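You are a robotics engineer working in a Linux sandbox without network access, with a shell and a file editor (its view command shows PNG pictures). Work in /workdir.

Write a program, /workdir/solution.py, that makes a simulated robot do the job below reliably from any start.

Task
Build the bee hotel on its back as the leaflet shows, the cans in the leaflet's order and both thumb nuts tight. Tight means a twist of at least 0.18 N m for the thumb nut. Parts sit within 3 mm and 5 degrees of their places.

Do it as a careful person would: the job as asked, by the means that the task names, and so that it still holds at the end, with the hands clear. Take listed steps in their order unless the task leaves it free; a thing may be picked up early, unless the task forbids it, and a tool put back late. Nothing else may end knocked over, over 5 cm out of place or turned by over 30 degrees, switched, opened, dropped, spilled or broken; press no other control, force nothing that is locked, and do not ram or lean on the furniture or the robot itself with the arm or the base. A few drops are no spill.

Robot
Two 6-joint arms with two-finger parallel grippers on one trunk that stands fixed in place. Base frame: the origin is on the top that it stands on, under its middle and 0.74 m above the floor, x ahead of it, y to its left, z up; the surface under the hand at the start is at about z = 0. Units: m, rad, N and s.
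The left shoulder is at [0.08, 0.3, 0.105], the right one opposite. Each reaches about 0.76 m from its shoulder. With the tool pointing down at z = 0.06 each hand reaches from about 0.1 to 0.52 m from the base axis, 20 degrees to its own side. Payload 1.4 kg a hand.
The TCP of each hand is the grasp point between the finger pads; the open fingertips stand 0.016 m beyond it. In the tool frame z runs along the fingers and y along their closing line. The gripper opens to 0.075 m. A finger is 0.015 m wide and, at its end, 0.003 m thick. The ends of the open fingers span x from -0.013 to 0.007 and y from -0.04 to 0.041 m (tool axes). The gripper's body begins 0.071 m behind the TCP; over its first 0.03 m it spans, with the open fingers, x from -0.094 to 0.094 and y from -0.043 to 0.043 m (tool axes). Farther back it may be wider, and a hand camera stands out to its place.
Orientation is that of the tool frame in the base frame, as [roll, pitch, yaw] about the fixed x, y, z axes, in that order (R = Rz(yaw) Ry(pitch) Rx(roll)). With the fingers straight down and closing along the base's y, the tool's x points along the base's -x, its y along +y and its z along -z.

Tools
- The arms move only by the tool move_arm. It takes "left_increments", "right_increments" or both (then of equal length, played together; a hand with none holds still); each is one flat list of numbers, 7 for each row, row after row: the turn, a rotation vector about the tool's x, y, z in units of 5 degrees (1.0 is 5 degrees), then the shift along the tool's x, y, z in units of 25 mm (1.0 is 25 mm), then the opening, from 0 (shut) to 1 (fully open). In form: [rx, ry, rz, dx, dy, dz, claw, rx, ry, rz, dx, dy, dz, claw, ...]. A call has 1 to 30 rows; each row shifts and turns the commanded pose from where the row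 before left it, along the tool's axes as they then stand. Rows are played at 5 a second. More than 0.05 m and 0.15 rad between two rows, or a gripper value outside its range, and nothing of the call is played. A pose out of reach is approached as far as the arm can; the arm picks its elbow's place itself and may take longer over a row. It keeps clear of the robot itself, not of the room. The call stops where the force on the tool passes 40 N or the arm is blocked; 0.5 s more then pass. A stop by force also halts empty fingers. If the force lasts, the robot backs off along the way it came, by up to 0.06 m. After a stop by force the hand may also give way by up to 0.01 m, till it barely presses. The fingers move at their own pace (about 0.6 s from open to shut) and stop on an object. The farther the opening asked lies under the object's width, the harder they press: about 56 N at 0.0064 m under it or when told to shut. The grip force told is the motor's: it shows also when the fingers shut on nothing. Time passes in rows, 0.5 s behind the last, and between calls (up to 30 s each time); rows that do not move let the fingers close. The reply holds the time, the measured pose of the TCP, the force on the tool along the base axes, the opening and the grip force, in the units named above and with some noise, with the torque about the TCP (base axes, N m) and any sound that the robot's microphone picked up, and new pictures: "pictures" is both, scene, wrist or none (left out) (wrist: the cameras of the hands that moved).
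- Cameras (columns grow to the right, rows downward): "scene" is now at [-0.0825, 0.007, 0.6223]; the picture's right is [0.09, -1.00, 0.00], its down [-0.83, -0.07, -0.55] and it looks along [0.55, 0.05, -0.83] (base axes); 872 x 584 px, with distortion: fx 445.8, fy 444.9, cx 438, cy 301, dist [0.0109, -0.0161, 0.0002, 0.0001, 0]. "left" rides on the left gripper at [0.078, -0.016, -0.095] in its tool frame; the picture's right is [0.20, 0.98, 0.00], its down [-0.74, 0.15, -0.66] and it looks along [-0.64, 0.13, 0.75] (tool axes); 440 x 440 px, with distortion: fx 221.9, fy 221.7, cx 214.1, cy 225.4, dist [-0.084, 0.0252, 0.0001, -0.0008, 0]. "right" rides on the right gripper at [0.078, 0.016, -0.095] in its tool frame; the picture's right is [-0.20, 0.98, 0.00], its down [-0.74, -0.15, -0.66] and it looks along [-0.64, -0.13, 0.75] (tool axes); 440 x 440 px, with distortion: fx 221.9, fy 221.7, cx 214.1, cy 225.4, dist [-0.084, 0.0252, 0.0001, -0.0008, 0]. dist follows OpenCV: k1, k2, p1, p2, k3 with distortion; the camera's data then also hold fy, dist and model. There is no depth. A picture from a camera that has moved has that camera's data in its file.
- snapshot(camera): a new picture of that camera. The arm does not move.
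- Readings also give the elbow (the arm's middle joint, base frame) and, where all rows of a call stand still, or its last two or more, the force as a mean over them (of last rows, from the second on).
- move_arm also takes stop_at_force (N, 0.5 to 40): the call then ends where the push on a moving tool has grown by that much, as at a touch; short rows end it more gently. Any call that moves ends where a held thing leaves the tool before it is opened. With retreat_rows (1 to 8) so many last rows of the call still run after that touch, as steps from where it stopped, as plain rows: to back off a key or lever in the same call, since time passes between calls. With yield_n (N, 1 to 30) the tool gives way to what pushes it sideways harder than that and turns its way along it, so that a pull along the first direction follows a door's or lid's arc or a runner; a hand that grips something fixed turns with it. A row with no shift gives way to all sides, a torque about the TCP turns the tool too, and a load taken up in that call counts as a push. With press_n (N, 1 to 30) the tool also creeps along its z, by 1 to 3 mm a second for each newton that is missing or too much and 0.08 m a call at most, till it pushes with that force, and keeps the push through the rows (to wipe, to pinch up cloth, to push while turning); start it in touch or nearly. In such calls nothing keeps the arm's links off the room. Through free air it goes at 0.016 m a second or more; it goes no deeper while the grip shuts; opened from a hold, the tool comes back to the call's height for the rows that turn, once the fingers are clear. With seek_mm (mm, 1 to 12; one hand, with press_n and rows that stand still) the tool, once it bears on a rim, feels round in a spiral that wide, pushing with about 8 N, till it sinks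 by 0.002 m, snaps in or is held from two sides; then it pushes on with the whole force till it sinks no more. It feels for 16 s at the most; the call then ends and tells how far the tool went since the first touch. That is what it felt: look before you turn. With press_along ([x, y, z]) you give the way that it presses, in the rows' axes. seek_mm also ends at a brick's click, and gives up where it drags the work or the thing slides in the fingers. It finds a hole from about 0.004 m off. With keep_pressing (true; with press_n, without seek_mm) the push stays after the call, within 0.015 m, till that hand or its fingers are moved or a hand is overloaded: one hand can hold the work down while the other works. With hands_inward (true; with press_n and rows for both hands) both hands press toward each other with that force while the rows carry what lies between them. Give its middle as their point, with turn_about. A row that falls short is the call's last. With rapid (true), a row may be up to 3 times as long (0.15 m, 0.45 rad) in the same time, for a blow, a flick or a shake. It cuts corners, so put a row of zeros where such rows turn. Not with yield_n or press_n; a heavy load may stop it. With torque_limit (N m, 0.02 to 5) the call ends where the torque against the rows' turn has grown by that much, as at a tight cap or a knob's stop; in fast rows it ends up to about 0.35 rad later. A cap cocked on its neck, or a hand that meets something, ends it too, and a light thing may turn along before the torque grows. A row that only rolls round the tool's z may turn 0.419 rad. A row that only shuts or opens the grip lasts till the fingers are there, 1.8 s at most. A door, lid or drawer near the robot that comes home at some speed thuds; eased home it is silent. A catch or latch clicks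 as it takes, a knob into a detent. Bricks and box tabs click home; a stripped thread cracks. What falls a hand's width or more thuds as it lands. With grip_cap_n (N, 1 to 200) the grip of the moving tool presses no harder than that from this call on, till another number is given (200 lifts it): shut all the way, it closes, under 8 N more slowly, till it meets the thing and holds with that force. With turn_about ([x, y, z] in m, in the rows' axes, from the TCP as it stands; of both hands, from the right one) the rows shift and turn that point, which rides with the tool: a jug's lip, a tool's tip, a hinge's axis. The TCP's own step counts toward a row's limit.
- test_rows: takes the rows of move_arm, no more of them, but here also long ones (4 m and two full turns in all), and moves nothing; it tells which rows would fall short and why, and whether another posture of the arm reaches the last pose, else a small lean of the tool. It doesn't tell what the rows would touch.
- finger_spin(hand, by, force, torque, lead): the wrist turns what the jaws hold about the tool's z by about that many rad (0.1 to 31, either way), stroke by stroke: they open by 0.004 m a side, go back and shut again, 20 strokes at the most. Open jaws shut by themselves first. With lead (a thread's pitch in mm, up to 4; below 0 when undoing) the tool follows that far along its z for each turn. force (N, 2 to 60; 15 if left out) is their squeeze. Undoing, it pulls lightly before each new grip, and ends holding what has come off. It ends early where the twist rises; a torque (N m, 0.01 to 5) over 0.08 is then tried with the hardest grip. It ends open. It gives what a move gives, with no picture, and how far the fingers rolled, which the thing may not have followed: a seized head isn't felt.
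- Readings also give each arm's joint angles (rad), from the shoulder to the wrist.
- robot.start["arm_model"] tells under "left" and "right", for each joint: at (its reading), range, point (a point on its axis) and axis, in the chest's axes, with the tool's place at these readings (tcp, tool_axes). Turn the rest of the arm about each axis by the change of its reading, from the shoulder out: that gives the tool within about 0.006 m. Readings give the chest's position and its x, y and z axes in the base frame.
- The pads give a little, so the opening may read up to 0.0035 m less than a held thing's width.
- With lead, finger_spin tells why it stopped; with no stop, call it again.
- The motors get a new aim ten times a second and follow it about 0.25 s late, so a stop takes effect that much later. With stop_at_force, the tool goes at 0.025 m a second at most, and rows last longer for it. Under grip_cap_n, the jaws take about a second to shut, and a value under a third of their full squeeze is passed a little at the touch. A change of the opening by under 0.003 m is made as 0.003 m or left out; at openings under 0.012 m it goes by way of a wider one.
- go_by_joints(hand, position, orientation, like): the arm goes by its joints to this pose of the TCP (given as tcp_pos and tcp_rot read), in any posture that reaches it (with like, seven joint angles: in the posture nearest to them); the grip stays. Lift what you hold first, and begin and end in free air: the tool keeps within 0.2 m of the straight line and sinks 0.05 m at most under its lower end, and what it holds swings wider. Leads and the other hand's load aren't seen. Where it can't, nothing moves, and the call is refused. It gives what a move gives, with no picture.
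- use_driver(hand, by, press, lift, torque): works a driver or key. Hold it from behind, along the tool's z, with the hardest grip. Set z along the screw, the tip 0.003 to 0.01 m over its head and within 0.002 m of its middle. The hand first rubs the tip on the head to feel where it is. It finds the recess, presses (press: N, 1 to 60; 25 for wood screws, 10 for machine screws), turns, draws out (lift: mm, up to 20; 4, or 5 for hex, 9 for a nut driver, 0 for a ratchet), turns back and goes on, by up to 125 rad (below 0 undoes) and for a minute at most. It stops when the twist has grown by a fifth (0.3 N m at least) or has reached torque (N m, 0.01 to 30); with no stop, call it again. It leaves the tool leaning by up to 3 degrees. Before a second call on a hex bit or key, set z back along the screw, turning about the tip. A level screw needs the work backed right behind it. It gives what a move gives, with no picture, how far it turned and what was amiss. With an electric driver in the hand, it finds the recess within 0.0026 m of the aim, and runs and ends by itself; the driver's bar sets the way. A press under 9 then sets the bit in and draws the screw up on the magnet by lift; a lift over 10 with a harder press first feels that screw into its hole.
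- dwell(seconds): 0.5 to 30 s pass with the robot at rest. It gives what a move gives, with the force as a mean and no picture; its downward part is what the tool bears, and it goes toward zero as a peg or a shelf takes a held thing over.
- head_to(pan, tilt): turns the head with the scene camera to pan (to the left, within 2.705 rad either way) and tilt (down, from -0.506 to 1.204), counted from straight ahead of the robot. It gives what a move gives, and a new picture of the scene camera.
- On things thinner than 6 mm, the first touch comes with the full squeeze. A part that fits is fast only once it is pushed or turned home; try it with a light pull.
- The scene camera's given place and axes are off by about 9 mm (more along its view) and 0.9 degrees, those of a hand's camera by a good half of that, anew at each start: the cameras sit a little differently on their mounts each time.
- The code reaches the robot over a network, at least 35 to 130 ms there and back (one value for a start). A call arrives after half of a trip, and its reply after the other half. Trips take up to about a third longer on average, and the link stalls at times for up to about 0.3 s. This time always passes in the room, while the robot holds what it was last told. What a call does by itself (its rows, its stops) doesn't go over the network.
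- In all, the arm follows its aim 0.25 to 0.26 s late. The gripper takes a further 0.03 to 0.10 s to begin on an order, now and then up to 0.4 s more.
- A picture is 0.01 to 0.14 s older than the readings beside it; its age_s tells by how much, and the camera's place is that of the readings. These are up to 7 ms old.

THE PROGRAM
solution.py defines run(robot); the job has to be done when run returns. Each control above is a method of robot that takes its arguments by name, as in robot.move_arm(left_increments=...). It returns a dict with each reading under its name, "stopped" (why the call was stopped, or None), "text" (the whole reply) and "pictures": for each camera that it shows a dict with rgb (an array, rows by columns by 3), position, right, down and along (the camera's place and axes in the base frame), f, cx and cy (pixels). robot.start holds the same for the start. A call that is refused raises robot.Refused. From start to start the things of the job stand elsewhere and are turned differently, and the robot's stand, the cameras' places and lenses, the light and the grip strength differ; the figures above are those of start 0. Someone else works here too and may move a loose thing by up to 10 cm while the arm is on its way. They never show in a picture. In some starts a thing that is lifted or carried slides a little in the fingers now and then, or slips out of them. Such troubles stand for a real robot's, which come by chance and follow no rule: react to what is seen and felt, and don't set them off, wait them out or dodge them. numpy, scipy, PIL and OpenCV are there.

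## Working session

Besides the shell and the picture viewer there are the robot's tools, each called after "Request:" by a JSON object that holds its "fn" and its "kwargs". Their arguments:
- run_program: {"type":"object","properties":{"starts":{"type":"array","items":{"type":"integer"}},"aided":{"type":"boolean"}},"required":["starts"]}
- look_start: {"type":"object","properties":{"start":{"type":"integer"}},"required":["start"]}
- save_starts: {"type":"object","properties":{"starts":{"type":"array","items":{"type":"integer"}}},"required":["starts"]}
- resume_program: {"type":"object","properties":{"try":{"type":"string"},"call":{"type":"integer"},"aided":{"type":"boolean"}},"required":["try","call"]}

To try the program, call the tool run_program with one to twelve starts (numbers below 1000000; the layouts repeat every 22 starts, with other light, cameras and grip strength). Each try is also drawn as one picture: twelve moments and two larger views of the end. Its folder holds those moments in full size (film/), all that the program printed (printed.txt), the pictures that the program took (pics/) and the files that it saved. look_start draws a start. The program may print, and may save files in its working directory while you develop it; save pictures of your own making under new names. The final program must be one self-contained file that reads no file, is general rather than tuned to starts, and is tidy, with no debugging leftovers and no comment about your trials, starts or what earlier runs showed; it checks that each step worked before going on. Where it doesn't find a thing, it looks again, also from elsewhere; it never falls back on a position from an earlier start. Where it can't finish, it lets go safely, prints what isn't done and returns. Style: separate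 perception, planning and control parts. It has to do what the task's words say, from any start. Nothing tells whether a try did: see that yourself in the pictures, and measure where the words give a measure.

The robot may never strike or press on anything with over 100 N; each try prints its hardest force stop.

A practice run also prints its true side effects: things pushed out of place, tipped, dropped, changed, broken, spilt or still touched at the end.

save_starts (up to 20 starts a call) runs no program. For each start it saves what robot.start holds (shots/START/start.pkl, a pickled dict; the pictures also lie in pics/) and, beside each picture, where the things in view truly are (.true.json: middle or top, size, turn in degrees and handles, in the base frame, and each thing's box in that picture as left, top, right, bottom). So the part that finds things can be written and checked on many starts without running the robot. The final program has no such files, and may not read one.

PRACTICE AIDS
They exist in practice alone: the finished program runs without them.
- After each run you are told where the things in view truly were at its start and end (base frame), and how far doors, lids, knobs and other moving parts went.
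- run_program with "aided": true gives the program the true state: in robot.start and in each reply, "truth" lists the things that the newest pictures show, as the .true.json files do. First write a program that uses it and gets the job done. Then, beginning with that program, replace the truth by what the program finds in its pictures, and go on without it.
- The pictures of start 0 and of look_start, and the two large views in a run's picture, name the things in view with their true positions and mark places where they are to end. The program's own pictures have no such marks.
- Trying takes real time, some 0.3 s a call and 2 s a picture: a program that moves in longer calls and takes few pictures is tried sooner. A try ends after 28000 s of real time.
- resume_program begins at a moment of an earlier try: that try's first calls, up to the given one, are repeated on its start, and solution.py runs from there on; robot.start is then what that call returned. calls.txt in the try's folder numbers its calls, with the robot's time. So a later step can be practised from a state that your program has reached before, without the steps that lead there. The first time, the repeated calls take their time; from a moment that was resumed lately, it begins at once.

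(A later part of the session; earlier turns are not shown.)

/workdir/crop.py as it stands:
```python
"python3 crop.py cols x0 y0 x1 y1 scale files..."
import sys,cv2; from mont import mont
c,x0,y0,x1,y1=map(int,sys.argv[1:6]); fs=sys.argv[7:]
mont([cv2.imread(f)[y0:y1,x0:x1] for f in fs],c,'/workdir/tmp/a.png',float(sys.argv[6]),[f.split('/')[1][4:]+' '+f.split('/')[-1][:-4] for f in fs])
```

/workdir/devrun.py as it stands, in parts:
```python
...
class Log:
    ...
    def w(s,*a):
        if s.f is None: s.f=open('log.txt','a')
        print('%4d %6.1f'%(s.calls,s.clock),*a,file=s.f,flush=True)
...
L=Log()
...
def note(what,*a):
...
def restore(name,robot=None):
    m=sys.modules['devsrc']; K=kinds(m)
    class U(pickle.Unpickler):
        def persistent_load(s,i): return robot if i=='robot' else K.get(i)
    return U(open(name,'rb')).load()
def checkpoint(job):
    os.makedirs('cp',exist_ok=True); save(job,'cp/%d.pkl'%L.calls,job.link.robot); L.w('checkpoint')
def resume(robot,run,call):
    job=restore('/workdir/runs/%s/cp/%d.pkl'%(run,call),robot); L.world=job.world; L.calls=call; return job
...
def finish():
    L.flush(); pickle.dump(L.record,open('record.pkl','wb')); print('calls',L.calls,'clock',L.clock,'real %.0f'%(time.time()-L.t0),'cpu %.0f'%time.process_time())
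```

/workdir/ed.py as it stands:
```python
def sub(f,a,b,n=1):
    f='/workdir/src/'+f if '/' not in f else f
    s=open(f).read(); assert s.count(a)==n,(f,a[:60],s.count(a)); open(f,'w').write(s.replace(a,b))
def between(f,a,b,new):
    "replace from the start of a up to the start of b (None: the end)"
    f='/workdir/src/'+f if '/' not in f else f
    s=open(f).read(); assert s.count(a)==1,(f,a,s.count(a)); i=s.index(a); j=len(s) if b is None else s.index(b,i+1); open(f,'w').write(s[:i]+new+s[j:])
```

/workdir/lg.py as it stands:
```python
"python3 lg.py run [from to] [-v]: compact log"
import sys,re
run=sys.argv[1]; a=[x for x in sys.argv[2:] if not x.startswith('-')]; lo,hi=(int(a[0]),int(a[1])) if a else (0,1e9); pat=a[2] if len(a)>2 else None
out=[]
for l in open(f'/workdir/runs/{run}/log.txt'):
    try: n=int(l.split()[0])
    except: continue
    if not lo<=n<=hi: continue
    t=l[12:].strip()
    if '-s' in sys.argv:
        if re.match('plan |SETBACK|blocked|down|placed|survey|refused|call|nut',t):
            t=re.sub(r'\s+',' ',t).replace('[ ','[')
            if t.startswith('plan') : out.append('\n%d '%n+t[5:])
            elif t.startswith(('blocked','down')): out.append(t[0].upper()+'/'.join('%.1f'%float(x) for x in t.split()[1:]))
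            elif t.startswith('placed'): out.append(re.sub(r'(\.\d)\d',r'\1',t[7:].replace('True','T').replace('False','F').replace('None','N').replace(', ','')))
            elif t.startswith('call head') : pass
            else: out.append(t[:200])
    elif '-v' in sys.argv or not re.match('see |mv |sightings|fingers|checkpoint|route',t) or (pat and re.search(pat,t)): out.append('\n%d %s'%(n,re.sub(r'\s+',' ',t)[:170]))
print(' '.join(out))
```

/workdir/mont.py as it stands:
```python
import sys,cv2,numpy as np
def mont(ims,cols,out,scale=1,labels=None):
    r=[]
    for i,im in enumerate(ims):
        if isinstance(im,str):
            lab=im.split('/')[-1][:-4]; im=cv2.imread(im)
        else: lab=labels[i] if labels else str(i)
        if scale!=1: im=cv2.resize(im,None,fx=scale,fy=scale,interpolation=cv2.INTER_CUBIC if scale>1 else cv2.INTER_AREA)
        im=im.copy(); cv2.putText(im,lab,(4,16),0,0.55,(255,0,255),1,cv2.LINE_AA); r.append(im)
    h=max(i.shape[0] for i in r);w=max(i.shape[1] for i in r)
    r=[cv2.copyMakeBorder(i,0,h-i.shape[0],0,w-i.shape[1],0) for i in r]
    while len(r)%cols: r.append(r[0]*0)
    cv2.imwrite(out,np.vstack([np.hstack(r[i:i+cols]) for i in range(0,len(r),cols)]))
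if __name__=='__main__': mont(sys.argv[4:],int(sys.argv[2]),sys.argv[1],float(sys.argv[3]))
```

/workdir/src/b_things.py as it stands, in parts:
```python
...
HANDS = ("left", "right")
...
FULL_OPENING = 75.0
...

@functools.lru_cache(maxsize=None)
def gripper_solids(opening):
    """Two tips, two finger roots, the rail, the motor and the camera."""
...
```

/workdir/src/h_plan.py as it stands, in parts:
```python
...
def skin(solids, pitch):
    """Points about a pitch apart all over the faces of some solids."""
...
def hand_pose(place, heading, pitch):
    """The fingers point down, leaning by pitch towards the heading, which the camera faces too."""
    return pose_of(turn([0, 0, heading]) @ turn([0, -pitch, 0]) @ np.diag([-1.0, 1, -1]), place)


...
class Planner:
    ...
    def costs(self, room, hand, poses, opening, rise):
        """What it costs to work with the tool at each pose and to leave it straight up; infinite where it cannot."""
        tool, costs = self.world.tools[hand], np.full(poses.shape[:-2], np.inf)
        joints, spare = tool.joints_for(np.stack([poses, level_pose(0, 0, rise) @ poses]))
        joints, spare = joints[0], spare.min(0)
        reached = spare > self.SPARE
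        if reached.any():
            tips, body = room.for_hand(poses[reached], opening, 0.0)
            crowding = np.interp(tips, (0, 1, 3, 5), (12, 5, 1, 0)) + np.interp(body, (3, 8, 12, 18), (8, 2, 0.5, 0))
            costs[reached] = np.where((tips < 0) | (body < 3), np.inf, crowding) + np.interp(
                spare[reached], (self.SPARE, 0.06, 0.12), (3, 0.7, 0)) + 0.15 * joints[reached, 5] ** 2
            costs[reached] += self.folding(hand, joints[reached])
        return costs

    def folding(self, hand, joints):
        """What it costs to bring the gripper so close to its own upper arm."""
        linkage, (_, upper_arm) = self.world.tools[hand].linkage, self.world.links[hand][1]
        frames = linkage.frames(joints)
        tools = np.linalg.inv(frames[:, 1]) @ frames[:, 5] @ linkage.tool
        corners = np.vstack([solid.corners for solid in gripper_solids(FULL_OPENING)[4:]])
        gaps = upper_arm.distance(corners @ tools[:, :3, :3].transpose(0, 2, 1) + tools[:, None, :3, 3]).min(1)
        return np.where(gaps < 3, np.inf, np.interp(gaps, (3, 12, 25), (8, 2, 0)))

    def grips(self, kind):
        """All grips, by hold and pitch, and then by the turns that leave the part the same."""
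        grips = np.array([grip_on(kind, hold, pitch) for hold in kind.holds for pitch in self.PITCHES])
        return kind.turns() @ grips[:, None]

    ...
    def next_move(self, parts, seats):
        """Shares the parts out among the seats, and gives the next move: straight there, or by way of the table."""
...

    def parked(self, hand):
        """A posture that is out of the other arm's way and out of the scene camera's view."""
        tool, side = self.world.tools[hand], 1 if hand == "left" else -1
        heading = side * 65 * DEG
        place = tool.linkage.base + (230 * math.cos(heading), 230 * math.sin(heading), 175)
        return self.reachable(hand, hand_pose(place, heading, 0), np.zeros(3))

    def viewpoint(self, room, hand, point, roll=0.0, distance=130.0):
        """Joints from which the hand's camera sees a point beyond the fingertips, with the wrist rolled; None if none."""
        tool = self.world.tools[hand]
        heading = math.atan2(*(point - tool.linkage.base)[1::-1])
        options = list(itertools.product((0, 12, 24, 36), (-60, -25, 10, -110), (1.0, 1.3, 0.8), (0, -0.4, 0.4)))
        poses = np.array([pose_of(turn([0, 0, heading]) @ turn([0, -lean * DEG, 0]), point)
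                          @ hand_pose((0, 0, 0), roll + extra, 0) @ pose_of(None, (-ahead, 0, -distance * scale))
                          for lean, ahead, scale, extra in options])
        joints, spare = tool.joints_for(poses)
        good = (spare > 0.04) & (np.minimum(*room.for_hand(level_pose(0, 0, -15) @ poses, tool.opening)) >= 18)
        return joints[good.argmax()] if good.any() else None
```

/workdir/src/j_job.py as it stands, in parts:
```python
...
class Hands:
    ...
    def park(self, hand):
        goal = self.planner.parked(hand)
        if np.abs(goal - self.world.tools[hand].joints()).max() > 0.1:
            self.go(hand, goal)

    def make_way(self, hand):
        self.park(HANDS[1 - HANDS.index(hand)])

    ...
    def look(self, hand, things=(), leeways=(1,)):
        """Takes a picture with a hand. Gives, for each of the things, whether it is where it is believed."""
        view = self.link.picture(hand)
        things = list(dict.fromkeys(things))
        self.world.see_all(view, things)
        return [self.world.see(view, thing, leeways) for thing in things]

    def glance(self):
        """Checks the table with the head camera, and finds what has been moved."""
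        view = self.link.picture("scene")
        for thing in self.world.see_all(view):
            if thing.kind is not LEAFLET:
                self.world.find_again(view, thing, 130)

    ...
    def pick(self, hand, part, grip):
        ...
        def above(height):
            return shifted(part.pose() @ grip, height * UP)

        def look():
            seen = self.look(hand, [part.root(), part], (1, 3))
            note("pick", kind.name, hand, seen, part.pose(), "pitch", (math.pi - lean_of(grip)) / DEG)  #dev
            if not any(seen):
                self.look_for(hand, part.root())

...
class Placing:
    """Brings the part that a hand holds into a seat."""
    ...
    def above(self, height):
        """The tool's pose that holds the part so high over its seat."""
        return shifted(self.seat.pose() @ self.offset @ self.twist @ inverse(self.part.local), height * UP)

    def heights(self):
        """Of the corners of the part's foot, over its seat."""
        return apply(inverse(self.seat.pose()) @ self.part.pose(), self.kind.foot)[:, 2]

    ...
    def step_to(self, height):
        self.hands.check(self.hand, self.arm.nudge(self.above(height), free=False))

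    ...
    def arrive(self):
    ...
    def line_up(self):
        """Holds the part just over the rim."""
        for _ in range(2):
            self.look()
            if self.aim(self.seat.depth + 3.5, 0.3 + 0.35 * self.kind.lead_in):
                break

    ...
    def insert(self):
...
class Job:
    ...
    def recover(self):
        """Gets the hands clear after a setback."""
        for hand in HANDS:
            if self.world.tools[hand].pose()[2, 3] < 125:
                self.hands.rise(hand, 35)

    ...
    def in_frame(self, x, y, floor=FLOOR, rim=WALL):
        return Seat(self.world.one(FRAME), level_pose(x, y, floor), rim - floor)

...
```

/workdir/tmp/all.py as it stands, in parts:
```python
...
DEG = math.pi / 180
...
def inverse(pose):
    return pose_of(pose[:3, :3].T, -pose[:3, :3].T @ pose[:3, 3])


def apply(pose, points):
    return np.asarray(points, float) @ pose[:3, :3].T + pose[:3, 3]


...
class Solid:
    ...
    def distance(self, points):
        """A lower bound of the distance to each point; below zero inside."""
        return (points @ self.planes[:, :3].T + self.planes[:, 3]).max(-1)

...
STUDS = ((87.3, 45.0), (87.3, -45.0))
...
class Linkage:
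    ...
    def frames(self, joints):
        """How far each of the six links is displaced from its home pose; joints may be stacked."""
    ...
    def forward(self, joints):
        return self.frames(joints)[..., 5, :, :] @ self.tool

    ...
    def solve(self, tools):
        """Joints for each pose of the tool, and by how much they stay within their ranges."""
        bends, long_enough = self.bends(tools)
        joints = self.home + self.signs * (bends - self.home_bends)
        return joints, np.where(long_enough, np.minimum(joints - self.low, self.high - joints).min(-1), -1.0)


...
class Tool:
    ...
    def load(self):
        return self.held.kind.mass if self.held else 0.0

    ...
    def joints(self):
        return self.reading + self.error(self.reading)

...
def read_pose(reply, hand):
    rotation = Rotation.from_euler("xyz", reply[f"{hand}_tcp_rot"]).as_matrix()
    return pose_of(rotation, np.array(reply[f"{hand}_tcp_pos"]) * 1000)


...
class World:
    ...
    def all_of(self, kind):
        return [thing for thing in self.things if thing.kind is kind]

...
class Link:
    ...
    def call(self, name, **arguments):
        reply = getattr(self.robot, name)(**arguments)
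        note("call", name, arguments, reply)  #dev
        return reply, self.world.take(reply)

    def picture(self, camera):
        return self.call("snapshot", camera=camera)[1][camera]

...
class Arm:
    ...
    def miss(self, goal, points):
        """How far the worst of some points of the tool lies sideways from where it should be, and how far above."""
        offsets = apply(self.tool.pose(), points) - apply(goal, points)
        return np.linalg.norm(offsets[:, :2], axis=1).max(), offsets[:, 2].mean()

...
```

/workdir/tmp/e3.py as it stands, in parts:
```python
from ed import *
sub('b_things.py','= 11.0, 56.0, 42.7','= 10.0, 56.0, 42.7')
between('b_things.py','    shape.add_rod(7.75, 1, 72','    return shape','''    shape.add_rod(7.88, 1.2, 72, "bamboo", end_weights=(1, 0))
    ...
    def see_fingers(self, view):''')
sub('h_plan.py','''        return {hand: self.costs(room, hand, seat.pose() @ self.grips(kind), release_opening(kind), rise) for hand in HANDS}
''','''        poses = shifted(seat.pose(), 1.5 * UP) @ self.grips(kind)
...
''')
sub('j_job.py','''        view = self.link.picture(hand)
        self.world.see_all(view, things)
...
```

```bash
cd /workdir && python3 lg.py 017_start6 -v | cut -c1-200; ls runs/017_start6/ov; python3 mont.py tmp/a.png 2 0.6 runs/017_start6/ov/*
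```

```text
527 see scene frame 0.72 s0 n260 [0.01 -0.01 -0.01 | 0.0 -0.1 -0.1] 
527 see scene leaflet 0.61 s2 n119 [-0.02 -0.01 0.05 | -0.0 0.2 0.1] 
527 see scene leaflet 0.59 s1 n119 [-0.01 0.00 0.96 | 2.9 -1.3 0.0] loose 1 
527 see scene rack 0.76 s0 n82 [0.00 0.01 -0.00 | 0.0 -0.1 0.0] 
527 see scene stand 0.77 s1 n135 [0.01 -0.02 -0.00 | 0.1 -0.0 0.1] 
527 see scene thumb nut 0.76 s0 n49 [-0.00 0.00 -0.00 | 0.0 0.0 -0.0] 
527 plan left 8.17 True 
527 route right 900.73 
529 mv r d [-122.94 -48.11 50.26 34.51 0.25 -2.68] err [-0.04 0.3 0.04 0.29 -0.1 -0.2 ] bias [-0. -0.1 -0.13 -0.19 -0.05 0. ] F [0.9, -1.1, 0.0] 
530 route left 1195.78 
532 call move_arm {'left_increments': 12} {'left hand out of reach, approached as far as the arm can': 'row 11 (row 11: the arm would meet the other arm; short by 0.005 m and 
532 mv l d [ 152.76 55.56 -55.56 -1.94 -1.58 -107.25] err [ 1.67 1.33 -0.97 0.75 0.38 -2.15] bias [-0.01 -0.09 -0.04 0.04 -0.02 0.01] F [0.7, -1.7, 0.8] 
533 see left thumb nut 0.02 s0 n49 [-0.01 -0.00 -0.00 | -0.0 -0.1 0.0] 
533 see left thumb nut 0.06 s7 n40 [0.02 0.02 -0.02 | -7.5 7.6 0.1] loose 1 
533 see left thumb nut 0.15 s4 n40 [-0.02 0.01 -0.01 | -21.4 -10.1 0.1] loose 3 
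533 pick thumb nut left [False] (125.4 -207.8 -0.2 y0.0 l0.0) pitch 0.00 
534 sightings left thumb nut 0.92/0.76@161,-255 0.50/0.76@161,-255 0.46/0.76@161,-255 
534 adopt thumb nut (161.3 -255.3 0.0 y0.0 l0.0) merit 0.42
527_scene.jpg
533_left.jpg
534_left.jpg
```

View /workdir/tmp/a.png

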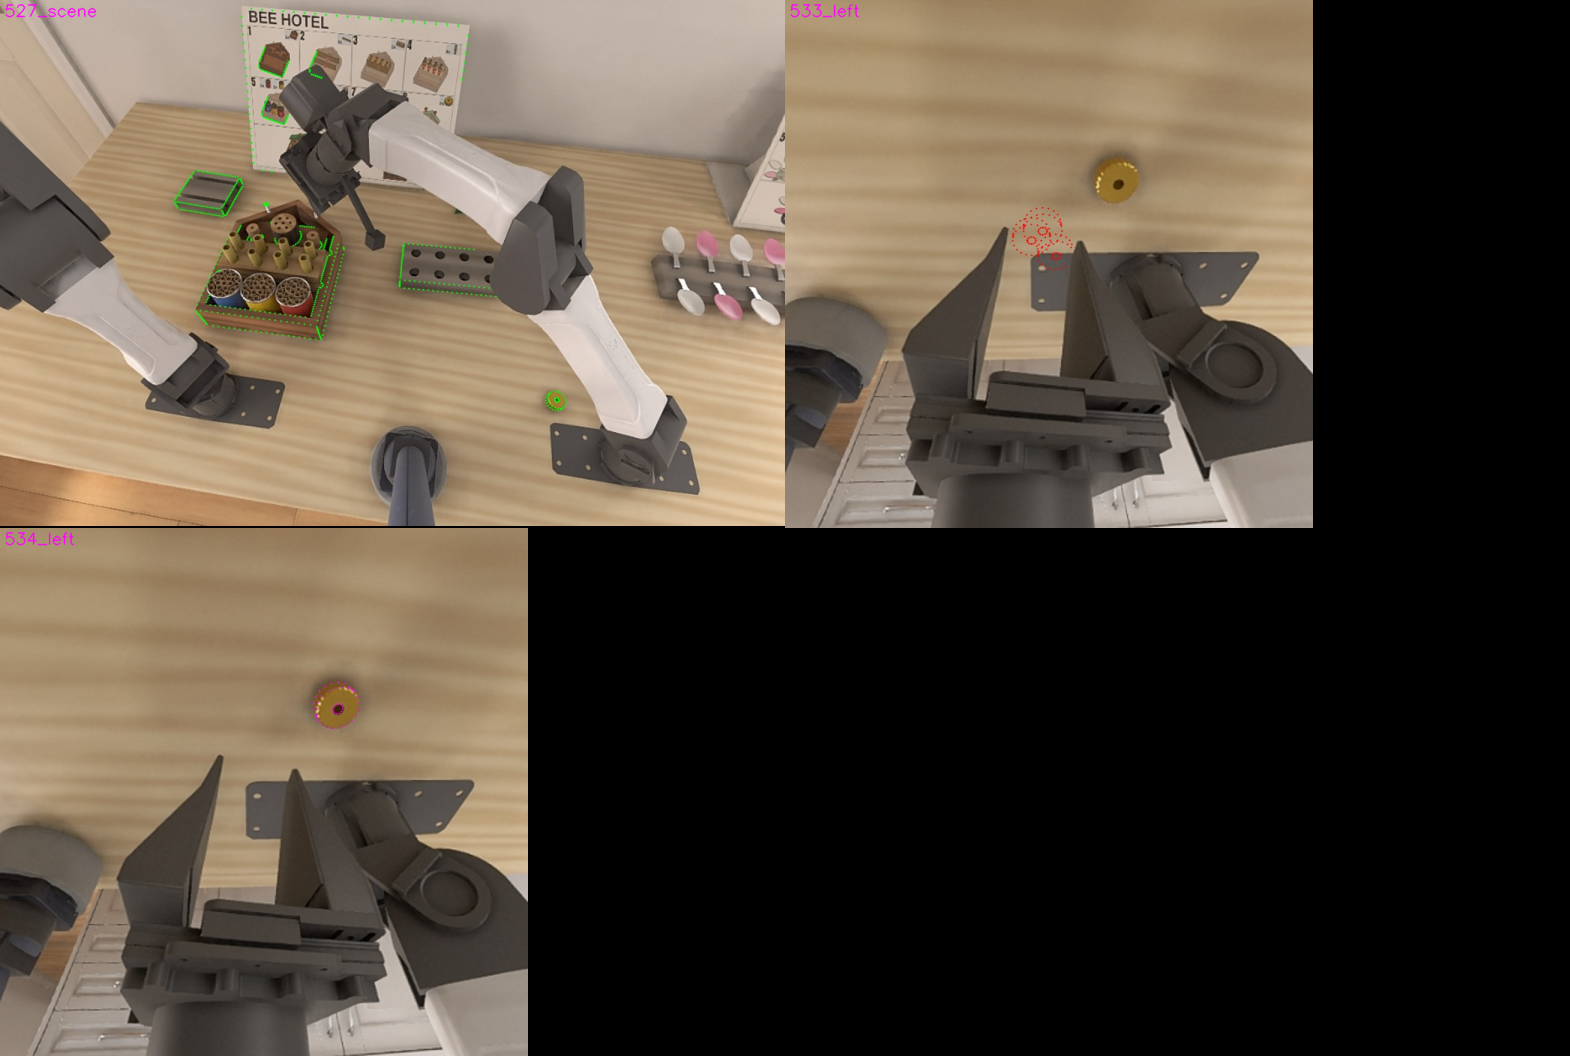

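```bash
cd /workdir && cat > tmp/e1.py <<'E'
from ed import *
between('h_plan.py','    def folding(self, hand, joints):','    def grips(self, kind):','''    def elbow_room(self, hand, joints):
        """What it costs to bring the gripper so close to its own upper arm, and to the other arm's."""
        corners = np.vstack([solid.corners for solid in gripper_solids(FULL_OPENING)[4:]])
        tools, gaps = self.world.tools[hand].linkage.forward(joints), []
        for arm, posture, margin in ((hand, joints, 0), (other(hand), self.parked(other(hand)), 20)):
            poses = np.linalg.inv(self.world.tools[arm].linkage.frames(posture)[..., 1, :, :]) @ tools
            points = corners @ poses[:, :3, :3].transpose(0, 2, 1) + poses[:, None, :3, 3]
            gaps += [solid.distance(points).min(1) - margin for _, solid in self.world.links[arm][1:2]]
        return np.where(np.minimum(*gaps) < 3, np.inf, np.interp(np.minimum(*gaps), (3, 12, 25), (8, 2, 0)))

''')
sub('h_plan.py','self.folding(hand, joints[reached])','self.elbow_room(hand, joints[reached])')
sub('h_plan.py','''            gaps += [solid.distance(points).min(1) - margin for _, solid in self.world.links[arm][1:2]]''','''            gaps.append(self.world.links[arm][1][1].distance(points).min(1) - margin)''')
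between('h_plan.py','    def parked(self, hand):','    def viewpoint(','''    def parked(self, hand):
        """A posture that is out of the other arm's way and out of the scene camera's view."""
        linkage, heading = self.world.tools[hand].linkage, (65 if hand == "left" else -65) * DEG
        place = linkage.base + (230 * math.cos(heading), 230 * math.sin(heading), 175)
        return linkage.solve(hand_pose(place, heading, 0))[0]

''')
sub('b_things.py','''@functools.lru_cache(maxsize=None)
def gripper_solids''','''def other(hand):
    return HANDS[1 - HANDS.index(hand)]


@functools.lru_cache(maxsize=None)
def gripper_solids''')
sub('j_job.py','self.park(HANDS[1 - HANDS.index(hand)])','self.park(other(hand))')
E
PYTHONPATH=. python3 tmp/e1.py; sed -i 's/def other(hand)/def other_hand(hand)/; s/other(hand)/other_hand(hand)/g' src/*.py; grep -n "other_hand" src/*.py | cut -c1-170
cat > an31.py <<'E'
import replay,devrun,cv2,numpy as np,os,pickle
os.chdir('/workdir/tmp'); m=devrun.load()
rec=pickle.load(open('/workdir/runs/017_start6/record.pkl','rb'))
job=devrun.restore('/workdir/runs/016_start6/cp/526.pkl',None)
r=rec[5][2]; tool=job.world.tools['left']; q=tool.linkage.solve(m.read_pose(r,'left'))[0]
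print(m.read_pose(r,'left'),job.planner.elbow_room('left',q[None]), r['right_joint angles'],job.planner.parked('right'), tool.linkage.solve(m.hand_pose((60+97,508,175),65*m.DEG,0))[1])
P=m.read_pose(r,'left'); qr=np.array(r['right_joint angles'])[m.JOINTS]; fr=job.world.tools['right'].linkage.frames(qr)
pts=m.apply(P,m.skin(m.gripper_solids(38),10)); fl=tool.linkage.frames(q)
print([s.distance(m.apply(m.inverse(fr[l]),pts)).min() for l,s in job.world.links['right']])
E
python3 an31.py
```

```text
src/b_things.py:194:def other_hand(hand):
src/h_plan.py:161:        for arm, posture, margin in ((hand, joints, 0), (other_hand(hand), self.parked(other_hand(hand)), 20)):
src/j_job.py:38:        self.park(other_hand(hand))
[[   0.99   -0.16   -0.03  134.  ]
 [  -0.16   -0.98   -0.07 -206.  ]
 [  -0.02    0.07   -1.     66.8 ]
 [   0.      0.      0.      1.  ]] [0.] [-1.147, 0.026, 0.0, 1.587, 1.504, 1.56, 0.014] [-1.13  0.02  1.6   1.52  1.57  0.  ] 0.021046131125442402
[np.float64(41.93110123548527), np.float64(38.761190848987226), np.float64(96.95161954241411), np.float64(172.13304954241408), np.float64(324.277390183242)]
```

```bash
cd /workdir && cat > tmp/e1.py <<'E'
from ed import *
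sub('h_plan.py','''        corners = np.vstack([solid.corners for solid in gripper_solids(FULL_OPENING)[4:]])
        tools, gaps''','''        tools, gaps''')
sub('h_plan.py','self.parked(other_hand(hand)), 20)','self.parked(other_hand(hand)), 42)')
sub('h_plan.py','points = corners @ poses[:, :3, :3].transpose(0, 2, 1)','points = HOUSING @ poses[:, :3, :3].transpose(0, 2, 1)')
sub('h_plan.py','''@functools.lru_cache(maxsize=None)
def gripper_skin''','''HOUSING = skin(gripper_solids(FULL_OPENING)[4:], 60)


@functools.lru_cache(maxsize=None)
def gripper_skin''')
E
PYTHONPATH=. python3 tmp/e1.py; echo 'print(len(m.HOUSING))' >> an31.py; python3 an31.py | tail -3
cat > solution.py <<'E'
import sys; sys.path.insert(0,'/workdir')
import devrun, traceback, pickle
from devrun import note,L,ps,np
def run(robot):
    m=devrun.load()
    try:
        job=devrun.resume(robot,'016_start6',526); H=job.hands; w=job.world
        m.Planner.PITCHES=np.array([0.0])
        seat=job.in_frame(*m.STUDS[1],m.WALL+m.ROOF_THICKNESS,m.STUD_TOP)
        for _ in range(6):
          try:
            H.glance(); mv=job.planner.next_move(w.all_of(m.NUT),[seat]); note('plan',mv.hand,mv.cost,bool(mv.seat.owner))
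            H.pick(mv.hand,mv.part,mv.grip)
            P=m.Placing(H,mv.hand,mv.seat)
            if mv.seat.owner: break
            P.run()
          except m.Setback as e: print(e); job.recover()
        P.arrive(); P.line_up(); devrun.checkpoint(job); hand=mv.hand
        for h in (7,5.5,4,2.5,1):
            P.step_to(h); note('nut h',h,P.heights().min(),L.last[hand+'_contact_force'],P.arm.miss(P.above(0),m.apply(P.part.local,P.kind.foot))[0])
            if P.arm.touching: break
        P.look(); note('nut seen',P.heights().min())
        for i in range(5):
            r=job.link.call('finger_spin',hand=hand,by=4.0 if i==0 else 20.0,force=15,torque=0.28,lead=1.0)[0]
            print(r['text'][-420:]); job.link.picture(hand); note('nut spin',P.heights().min())
            if 'tight' in r['text'] or 'torque' in (r['stopped'] or ''): break
    except Exception: print(traceback.format_exc(-2,False)[-500:])
    devrun.finish()
E
```

```text
 [   0.      0.      0.      1.  ]] [inf] [-1.147, 0.026, 0.0, 1.587, 1.504, 1.56, 0.014] [-1.13  0.02  1.6   1.52  1.57  0.  ] 0.021046131125442402
[np.float64(41.93110123548527), np.float64(38.761190848987226), np.float64(96.95161954241411), np.float64(172.13304954241408), np.float64(324.277390183242)]
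46
```

Request:
{"fn": "resume_program", "kwargs": {"try": "016_start6", "call": 526}}

```text
start 6: the program ran to its end; ended at 858 s after 60 calls; force stops 0; side effects: none; picture: runs/018_start6/film.png
truly, at the start (base frame, m): bee hotel frame middle [0.298, 0.262, 0.039], turned -90.0 degrees; divider board middle [0.427, 0.468, 0.031], turned -93.0 degrees; divider board middle [0.479, 0.466, 0.031], turned -93.0 degrees; cane block middle [0.326, 0.489, 0.031], turned -95.0 degrees; bamboo cane middle [0.312, 0.027, 0.042], turned -88.0 degrees; bamboo cane middle [0.354, 0.029, 0.042], turned -88.0 degrees; bamboo cane middle [0.314, -0.017, 0.042], turned -88.0 degrees; bamboo cane middle [0.356, -0.015, 0.042], turned -88.0 degrees; bamboo cane middle [0.316, -0.061, 0.042], turned -88.0 degrees; bamboo cane middle [0.358, -0.059, 0.042], turned -88.0 degrees; bamboo cane middle [0.318, -0.105, 0.042], turned -88.0 degrees; bamboo cane middle [0.36, -0.103, 0.042], turned -88.0 degrees; nesting can middle [0.099, 0.096, 0.036], turned -177.0 degrees; nesting can middle [0.195, 0.607, 0.036], turned -20.0 degrees; nesting can middle [0.183, 0.423, 0.036], turned -116.0 degrees; drilled log middle [0.231, -0.06, 0.027], turned -122.0 degrees
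truly, at the end (base frame, m): bee hotel frame middle [0.299, 0.263, 0.039], turned -89.0 degrees; divider board middle [0.31, 0.264, 0.033], turned 91.0 degrees; divider board middle [0.244, 0.263, 0.033], turned -89.0 degrees; cane block middle [0.276, 0.263, 0.041], turned 91.0 degrees; bamboo cane middle [0.289, 0.242, 0.068], turned -29.0 degrees; bamboo cane middle [0.29, 0.2, 0.068], turned -74.0 degrees; bamboo cane middle [0.289, 0.326, 0.068], turned -29.0 degrees; bamboo cane middle [0.262, 0.326, 0.068], turned -44.0 degrees; bamboo cane middle [0.289, 0.284, 0.068], turned -30.0 degrees; bamboo cane middle [0.261, 0.283, 0.068], turned -29.0 degrees; bamboo cane middle [0.262, 0.2, 0.068], turned -30.0 degrees; bamboo cane middle [0.262, 0.241, 0.068], turned -45.0 degrees; nesting can middle [0.211, 0.317, 0.046], turned 34.0 degrees; nesting can middle [0.211, 0.263, 0.046], turned -139.0 degrees; nesting can middle [0.213, 0.207, 0.046], turned 65.0 degrees; drilled log middle [0.344, 0.265, 0.053], turned -80.0 degrees
the thumb nut has moved
e: [0.25, -0.04, -0.03]
right_torque: [-0.02, -0.03, -0.02]
right_gripper_width: 0.0314
right_gripper_force: 0.1
right_joint angles: [-1.147, 0.01, 0.0, 1.593, 1.511, 1.552, 0.009]
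right_elbow: [0.0691, -0.3211, 0.369]
chest position: [0.0001, -0.0001, 0.1051]
chest axes: [[1.0, 0.0, 0.0], [0.0, 1.0, 0.0], [0.0, 0.0, 1.0]]
head pan, tilt: [0.148, 1.0]
fingers rolled: 1.745
strokes: 2
stopped: the grip shut on nothing
_torque: [-0.02, 0.0, -0.03]
right_gripper_width: 0.0314
right_gripper_force: 0.1
right_joint angles: [-1.147, 0.009, 0.0, 1.595, 1.511, 1.552, 0.009]
right_elbow: [0.0692, -0.32, 0.3692]
chest position: [0.0001, -0.0001, 0.1051]
chest axes: [[1.0, 0.0, 0.0], [0.0, 1.0, 0.0], [0.0, 0.0, 1.0]]
head pan, tilt: [0.148, 1.0]
fingers rolled: 3.7
strokes: 5
stopped: it turns too hard, or the strokes slip, at about 0.17 N m
torque: [-0.03, -0.01, 0.0]
right_gripper_width: 0.0314
right_gripper_force: 0.1
right_joint angles: [-1.147, 0.009, 0.0, 1.597, 1.513, 1.55, 0.009]
right_elbow: [0.0692, -0.32, 0.3692]
chest position: [0.0001, -0.0001, 0.1051]
chest axes: [[1.0, 0.0, 0.0], [0.0, 1.0, 0.0], [0.0, 0.0, 1.0]]
head pan, tilt: [0.148, 1.0]
fingers rolled: 2.217
strokes: 5
stopped: it turns too hard, or the strokes slip, at about 0.20 N m
ight_torque: [-0.02, 0.04, -0.01]
right_gripper_width: 0.0314
right_gripper_force: 0.1
right_joint angles: [-1.147, 0.007, 0.0, 1.597, 1.513, 1.55, 0.009]
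right_elbow: [0.0692, -0.32, 0.3692]
chest position: [0.0001, -0.0001, 0.1051]
chest axes: [[1.0, 0.0, 0.0], [0.0, 1.0, 0.0], [0.0, 0.0, 1.0]]
head pan, tilt: [0.148, 1.0]
fingers rolled: 2.566
strokes: 4
stopped: the twist at the wrist rose to the torque asked for
calls 586 clock 857.6 real 220 cpu 6
```

```bash
cd /workdir && python3 lg.py 018_start6 560 600 "mv" | cut -c1-250; python3 - <<'E'
import pickle
rec=pickle.load(open('/workdir/runs/018_start6/record.pkl','rb'))
for n,a,r in rec[-14:]:
    if n!='snapshot': print(n,r['clock'],r['left_tcp_pos'],r['left_tcp_rot'],r['left_contact_force'],r['left_torque'],r['left_gripper_width'],r['left_joint angles'][-1])
E
ls runs/018_start6/cp; python3 crop.py 3 100 100 340 340 2 $(ls runs/018_start6/pics/*left.png | tail -6)
```

```text
560 mv l d [125.69 25.49 -3.88 -21.35 -1.72 0.62] err [-0.49 0.34 -0.68 0.36 0.58 -0.07] bias [-0.01 -0.09 -0.04 0.04 -0.02 0.01] F [0.0, -1.8, 1.3] 
561 pick thumb nut left [True] (230.3 0.3 0.0 y29.8 l0.0) pitch 0.00 
562 mv l d [-0.91 1.23 2.31 -3.64 0.79 -0.13] err [-0.07 0.05 -0.07 -0.01 -0.18 -0.1 ] bias [-0.02 -0.08 -0.04 0.03 -0.04 -0. ] F [0.3, -0.4, 0.7] 
562 settle 0.55 0.12 
563 pick thumb nut left [True] (230.2 0.4 0.0 y29.8 l0.0) pitch 0.00 
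564 mv l d [ 0.13 0.8 1.82 -2.56 -0.45 -0.03] err [-0.06 0.1 -0.26 0.18 0.01 0.01] bias [-0.02 -0.08 -0.04 0.03 -0.04 -0. ] F [0.1, -0.5, 0.4] 
565 mv l d [ 0.09 0.35 0.29 -0.65 0.07 -0.01] err [-0.02 0.04 -0.17 0.24 0.01 -0.07] bias [-0.02 -0.08 -0.05 0.05 -0.03 -0.01] F [-0.5, -0.2, 0.7] 
565 settle 0.21 -0.50 
566 width 24.40 
567 mv l d [-0.06 -0.98 -2.06 2.96 0.08 -0.06] err [-0.02 0.13 0.47 -0.1 0.05 -0.08] bias [-0.02 -0.08 -0.05 0.05 -0.03 -0.01] F [1.8, -0.9, -1.0] 
568 held [True] (-0.2 -0.2 18.5 y90.1 l179.8) 
568 place thumb nut (387.1 218.7 69.3 y0.3 l0.1) clear 6.80 
569 mv l d [-46.92 -3.62 -11.46 15.86 0.7 -1.36] err [-0.03 -0.33 0.1 0.15 0. -0.02] bias [-0.02 -0.08 -0.05 0.05 -0.03 -0.01] F [2.2, -1.7, -0.4] 
571 mv l d [ 0.17 -0.35 1.6 -1.33 -0.23 -0.01] err [-0.01 -0.02 0.12 -0.06 0.28 0.21] bias [-0.02 -0.07 -0.04 0.04 -0.01 0.01] F [0.2, -0.5, 0.1] 
571 settle 0.23 0.36 
573 mv l d [ 0.2 -0.09 1.62 -1.57 0.54 0.24] err [ 0.09 -0.04 -0.15 0.31 -0.04 0.02] bias [-0.01 -0.07 -0.05 0.07 -0.01 0.01] F [2.4, 0.6, -0.7] 
573 settle 0.83 -0.83 
574 mv l d [ 0.07 -0.02 -0.21 0.4 -0.22 0.04] err [ 0.05 -0.07 0.23 -0.26 0.07 0.01] bias [-0.01 -0.07 -0.03 0.04 -0.01 0.01] F [-1.0, 0.1, -1.2] 
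574 settle 0.50 0.98 
575 mv l d [ 0.05 0.04 1. -1.1 -0.02 0.02] err [ 0.11 0.22 0.08 0.27 -0.15 -0.03] bias [-0.01 -0.07 -0.03 0.04 -0.01 0.01] F [2.7, -0.5, 3.6] 
575 nut h 7 7.85 [2.7, -0.5, 3.6] 1.52 
576 mv l d [ 0.11 0.26 0.39 -0.06 -0.06 -0.09] err [ 0.07 0.08 0.55 -0.26 0.06 0.1 ] bias [-0.01 -0.07 -0.03 0.04 -0.01 0.01] F [1.0, -0.2, 3.5] 
576 nut h 5.50 7.86 [1.0, -0.2, 3.5] 1.52 
577 mv l d [ 0.07 0.09 0.87 -0.6 -0.03 0.16] err [ 0.08 0.14 0.85 -0.5 -0.03 0.05] bias [-0.01 -0.07 -0.03 0.04 -0.01 0.01] F [2.1, 0.7, 4.5] 
577 nut h 4 7.86 [2.1, 0.7, 4.5] 1.50 
578 nut seen 7.99 
579 call finger_spin {'hand': 'left', 'by': 4.0, 'force': 15, 'torque': 0.28, 'lead': 1.0} {'stopped': 'the grip shut on nothing', 'fingers rolled': 1.745, 'strokes': 2} [0.8 
580 nut spin 0.63 
581 call finger_spin {'hand': 'left', 'by': 20.0, 'force': 15, 'torque': 0.28, 'lead': 1.0} {'stopped': 'it turns too hard, or the strokes slip, at about 0.17 N m', 'fingers  
582 nut spin -10.20 
583 call finger_spin {'hand': 'left', 'by': 20.0, 'force': 15, 'torque': 0.28, 'lead': 1.0} {'stopped': 'it turns too hard, or the strokes slip, at about 0.20 N m', 'fingers  
584 nut spin -7.90 
585 call finger_spin {'hand': 'left', 'by': 20.0, 'force': 15, 'torque': 0.28, 'lead': 1.0} {'stopped': 'the twist at the wrist rose to the torque asked for', 'fingers rolled 
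586 nut spin -19.79
go_by_joints 672.6 [0.3859, 0.2164, 0.0975] [-3.124, 0.012, 2.925] [2.4, 0.6, -0.7] [-0.04, 0.04, -0.02] 0.0244 0.023
go_by_joints 673.4 [0.3848, 0.2156, 0.0993] [-3.119, 0.007, 2.925] [-1.0, 0.1, -1.2] [0.03, -0.01, 0.02] 0.0244 0.024
go_by_joints 674.2 [0.3867, 0.2159, 0.0959] [-3.121, 0.018, 2.927] [2.7, -0.5, 3.6] [0.01, 0.04, 0.02] 0.0244 0.023
go_by_joints 675.1 [0.3864, 0.2155, 0.0956] [-3.119, 0.014, 2.923] [1.0, -0.2, 3.5] [0.0, -0.02, 0.01] 0.0244 0.023
go_by_joints 675.9 [0.3867, 0.2154, 0.0957] [-3.119, 0.016, 2.925] [2.1, 0.7, 4.5] [0.03, -0.02, -0.04] 0.0244 0.023
finger_spin 706.3 [0.3884, 0.2188, 0.0896] [-3.138, -0.028, -1.948] [0.8, 0.3, 1.6] [-0.02, -0.01, -0.02] 0.0053 1.297
finger_spin 740.6 [0.3868, 0.2169, 0.0777] [-3.107, -0.021, -3.088] [0.2, 0.4, -0.1] [0.03, 0.02, -0.03] 0.0119 0.251
finger_spin 819.4 [0.3888, 0.2166, 0.0808] [-3.101, -0.049, -2.585] [0.0, 0.1, 0.2] [0.02, -0.02, 0.0] 0.0746 0.693
finger_spin 857.6 [0.388, 0.2177, 0.0691] [3.137, -0.077, -2.136] [0.8, -0.4, -0.3] [-0.02, 0.04, 0.01] 0.0327 1.101
574.pkl
```

View /workdir/tmp/a.png

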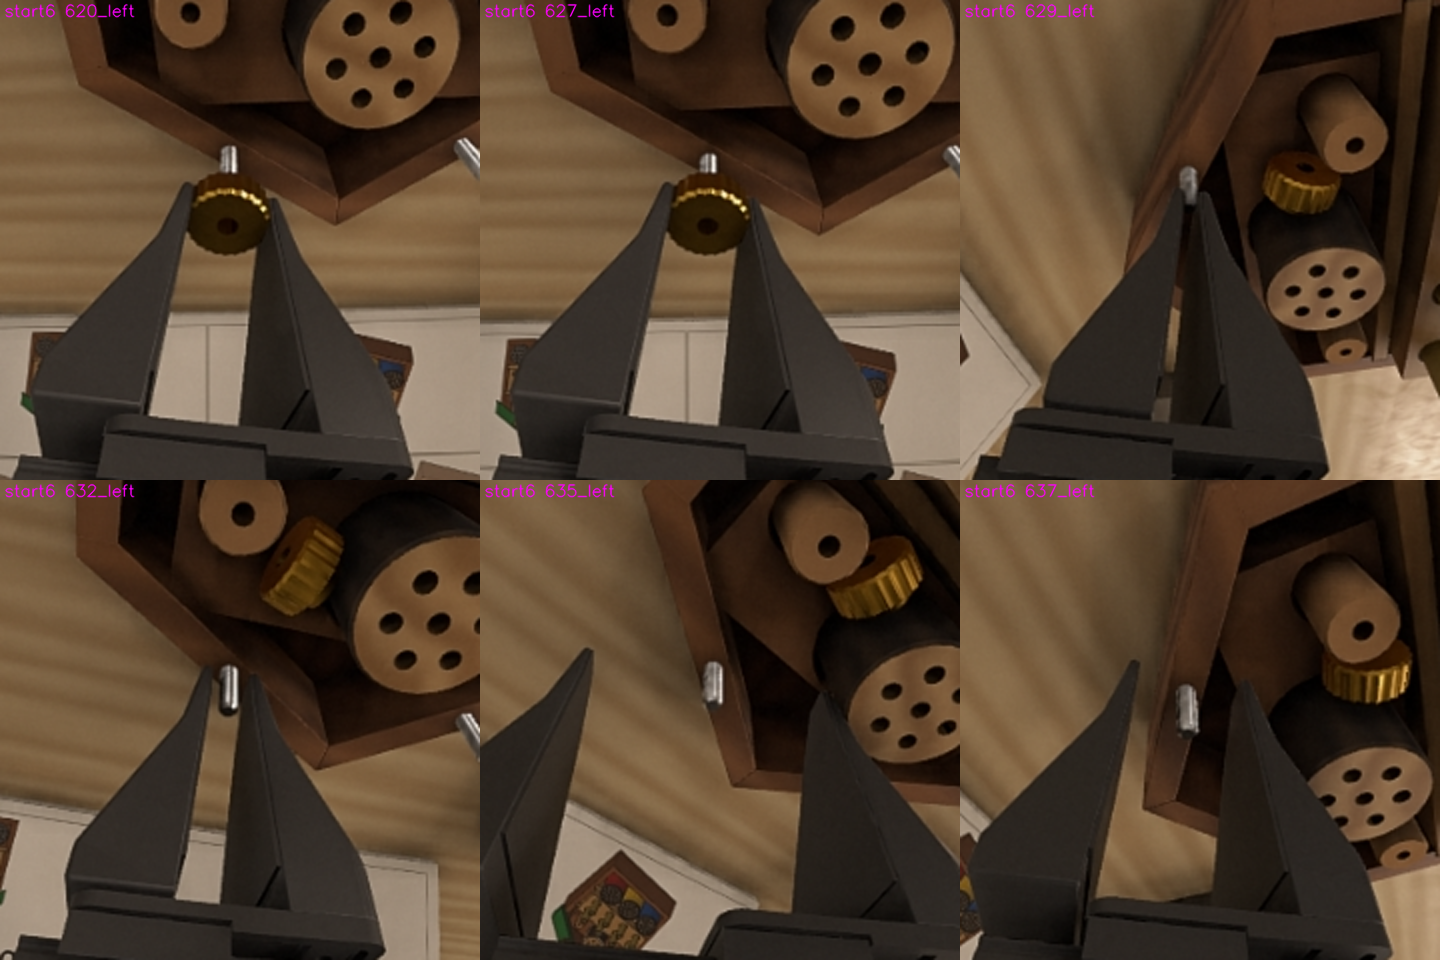

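```bash
cd /workdir && ls runs/017_start6/film; wc -l runs/01[678]_start6/calls.txt; for r in 016 017; do sed -n '400,410p;478,490p;520,530p' runs/${r}_start6/calls.txt | tr '\n' ';'; echo; done; python3 mont.py tmp/a.png 3 0.6 $(ls runs/017_start6/film/*.png | tail -3) $(ls runs/016_start6/film/*.png | tail -3)
```

```text
00_486s.png
01_513s.png
02_513s.png
03_541s.png
04_541s.png
05_573s.png
06_573s.png
07_605s.png
08_605s.png
09_612s.png
10_612s.png
11_633s.png
  526 runs/016_start6/calls.txt
  534 runs/017_start6/calls.txt
  586 runs/018_start6/calls.txt
 1646 total
400 483.0 s go_by_joints;401 483.9 s go_by_joints;402 484.9 s move_arm;403 486.3 s move_arm;404 486.4 s snapshot;405 486.9 s snapshot;406 488.6 s move_arm;407 492.8 s move_arm;408 492.9 s snapshot;409 493.9 s go_by_joints;410 494.0 s snapshot;478 566.2 s move_arm;479 567.6 s move_arm;480 567.8 s snapshot;481 567.9 s snapshot;482 573.5 s move_arm;483 574.7 s move_arm;484 579.6 s move_arm;485 579.8 s snapshot;486 580.8 s go_by_joints;487 581.6 s go_by_joints;488 581.7 s snapshot;489 582.8 s move_arm;490 583.6 s go_by_joints;520 609.8 s go_by_joints;521 610.7 s go_by_joints;522 611.5 s go_by_joints;523 612.3 s go_by_joints;524 614.0 s move_arm;525 615.3 s move_arm;526 615.4 s snapshot;
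400 483.0 s go_by_joints;401 483.9 s go_by_joints;402 484.9 s move_arm;403 486.3 s move_arm;404 486.4 s snapshot;405 486.9 s snapshot;406 488.6 s move_arm;407 492.8 s move_arm;408 492.9 s snapshot;409 493.9 s go_by_joints;410 494.0 s snapshot;478 566.2 s move_arm;479 567.6 s move_arm;480 567.8 s snapshot;481 567.9 s snapshot;482 573.5 s move_arm;483 574.7 s move_arm;484 579.6 s move_arm;485 579.8 s snapshot;486 580.8 s go_by_joints;487 581.6 s go_by_joints;488 581.7 s snapshot;489 582.8 s move_arm;490 583.6 s go_by_joints;520 606.4 s go_by_joints;521 607.2 s go_by_joints;522 608.1 s go_by_joints;523 608.9 s go_by_joints;524 610.3 s move_arm;525 611.7 s move_arm;526 611.8 s snapshot;527 612.2 s snapshot;528 619.7 s move_arm;529 621.1 s move_arm;530 622.8 s move_arm;
```

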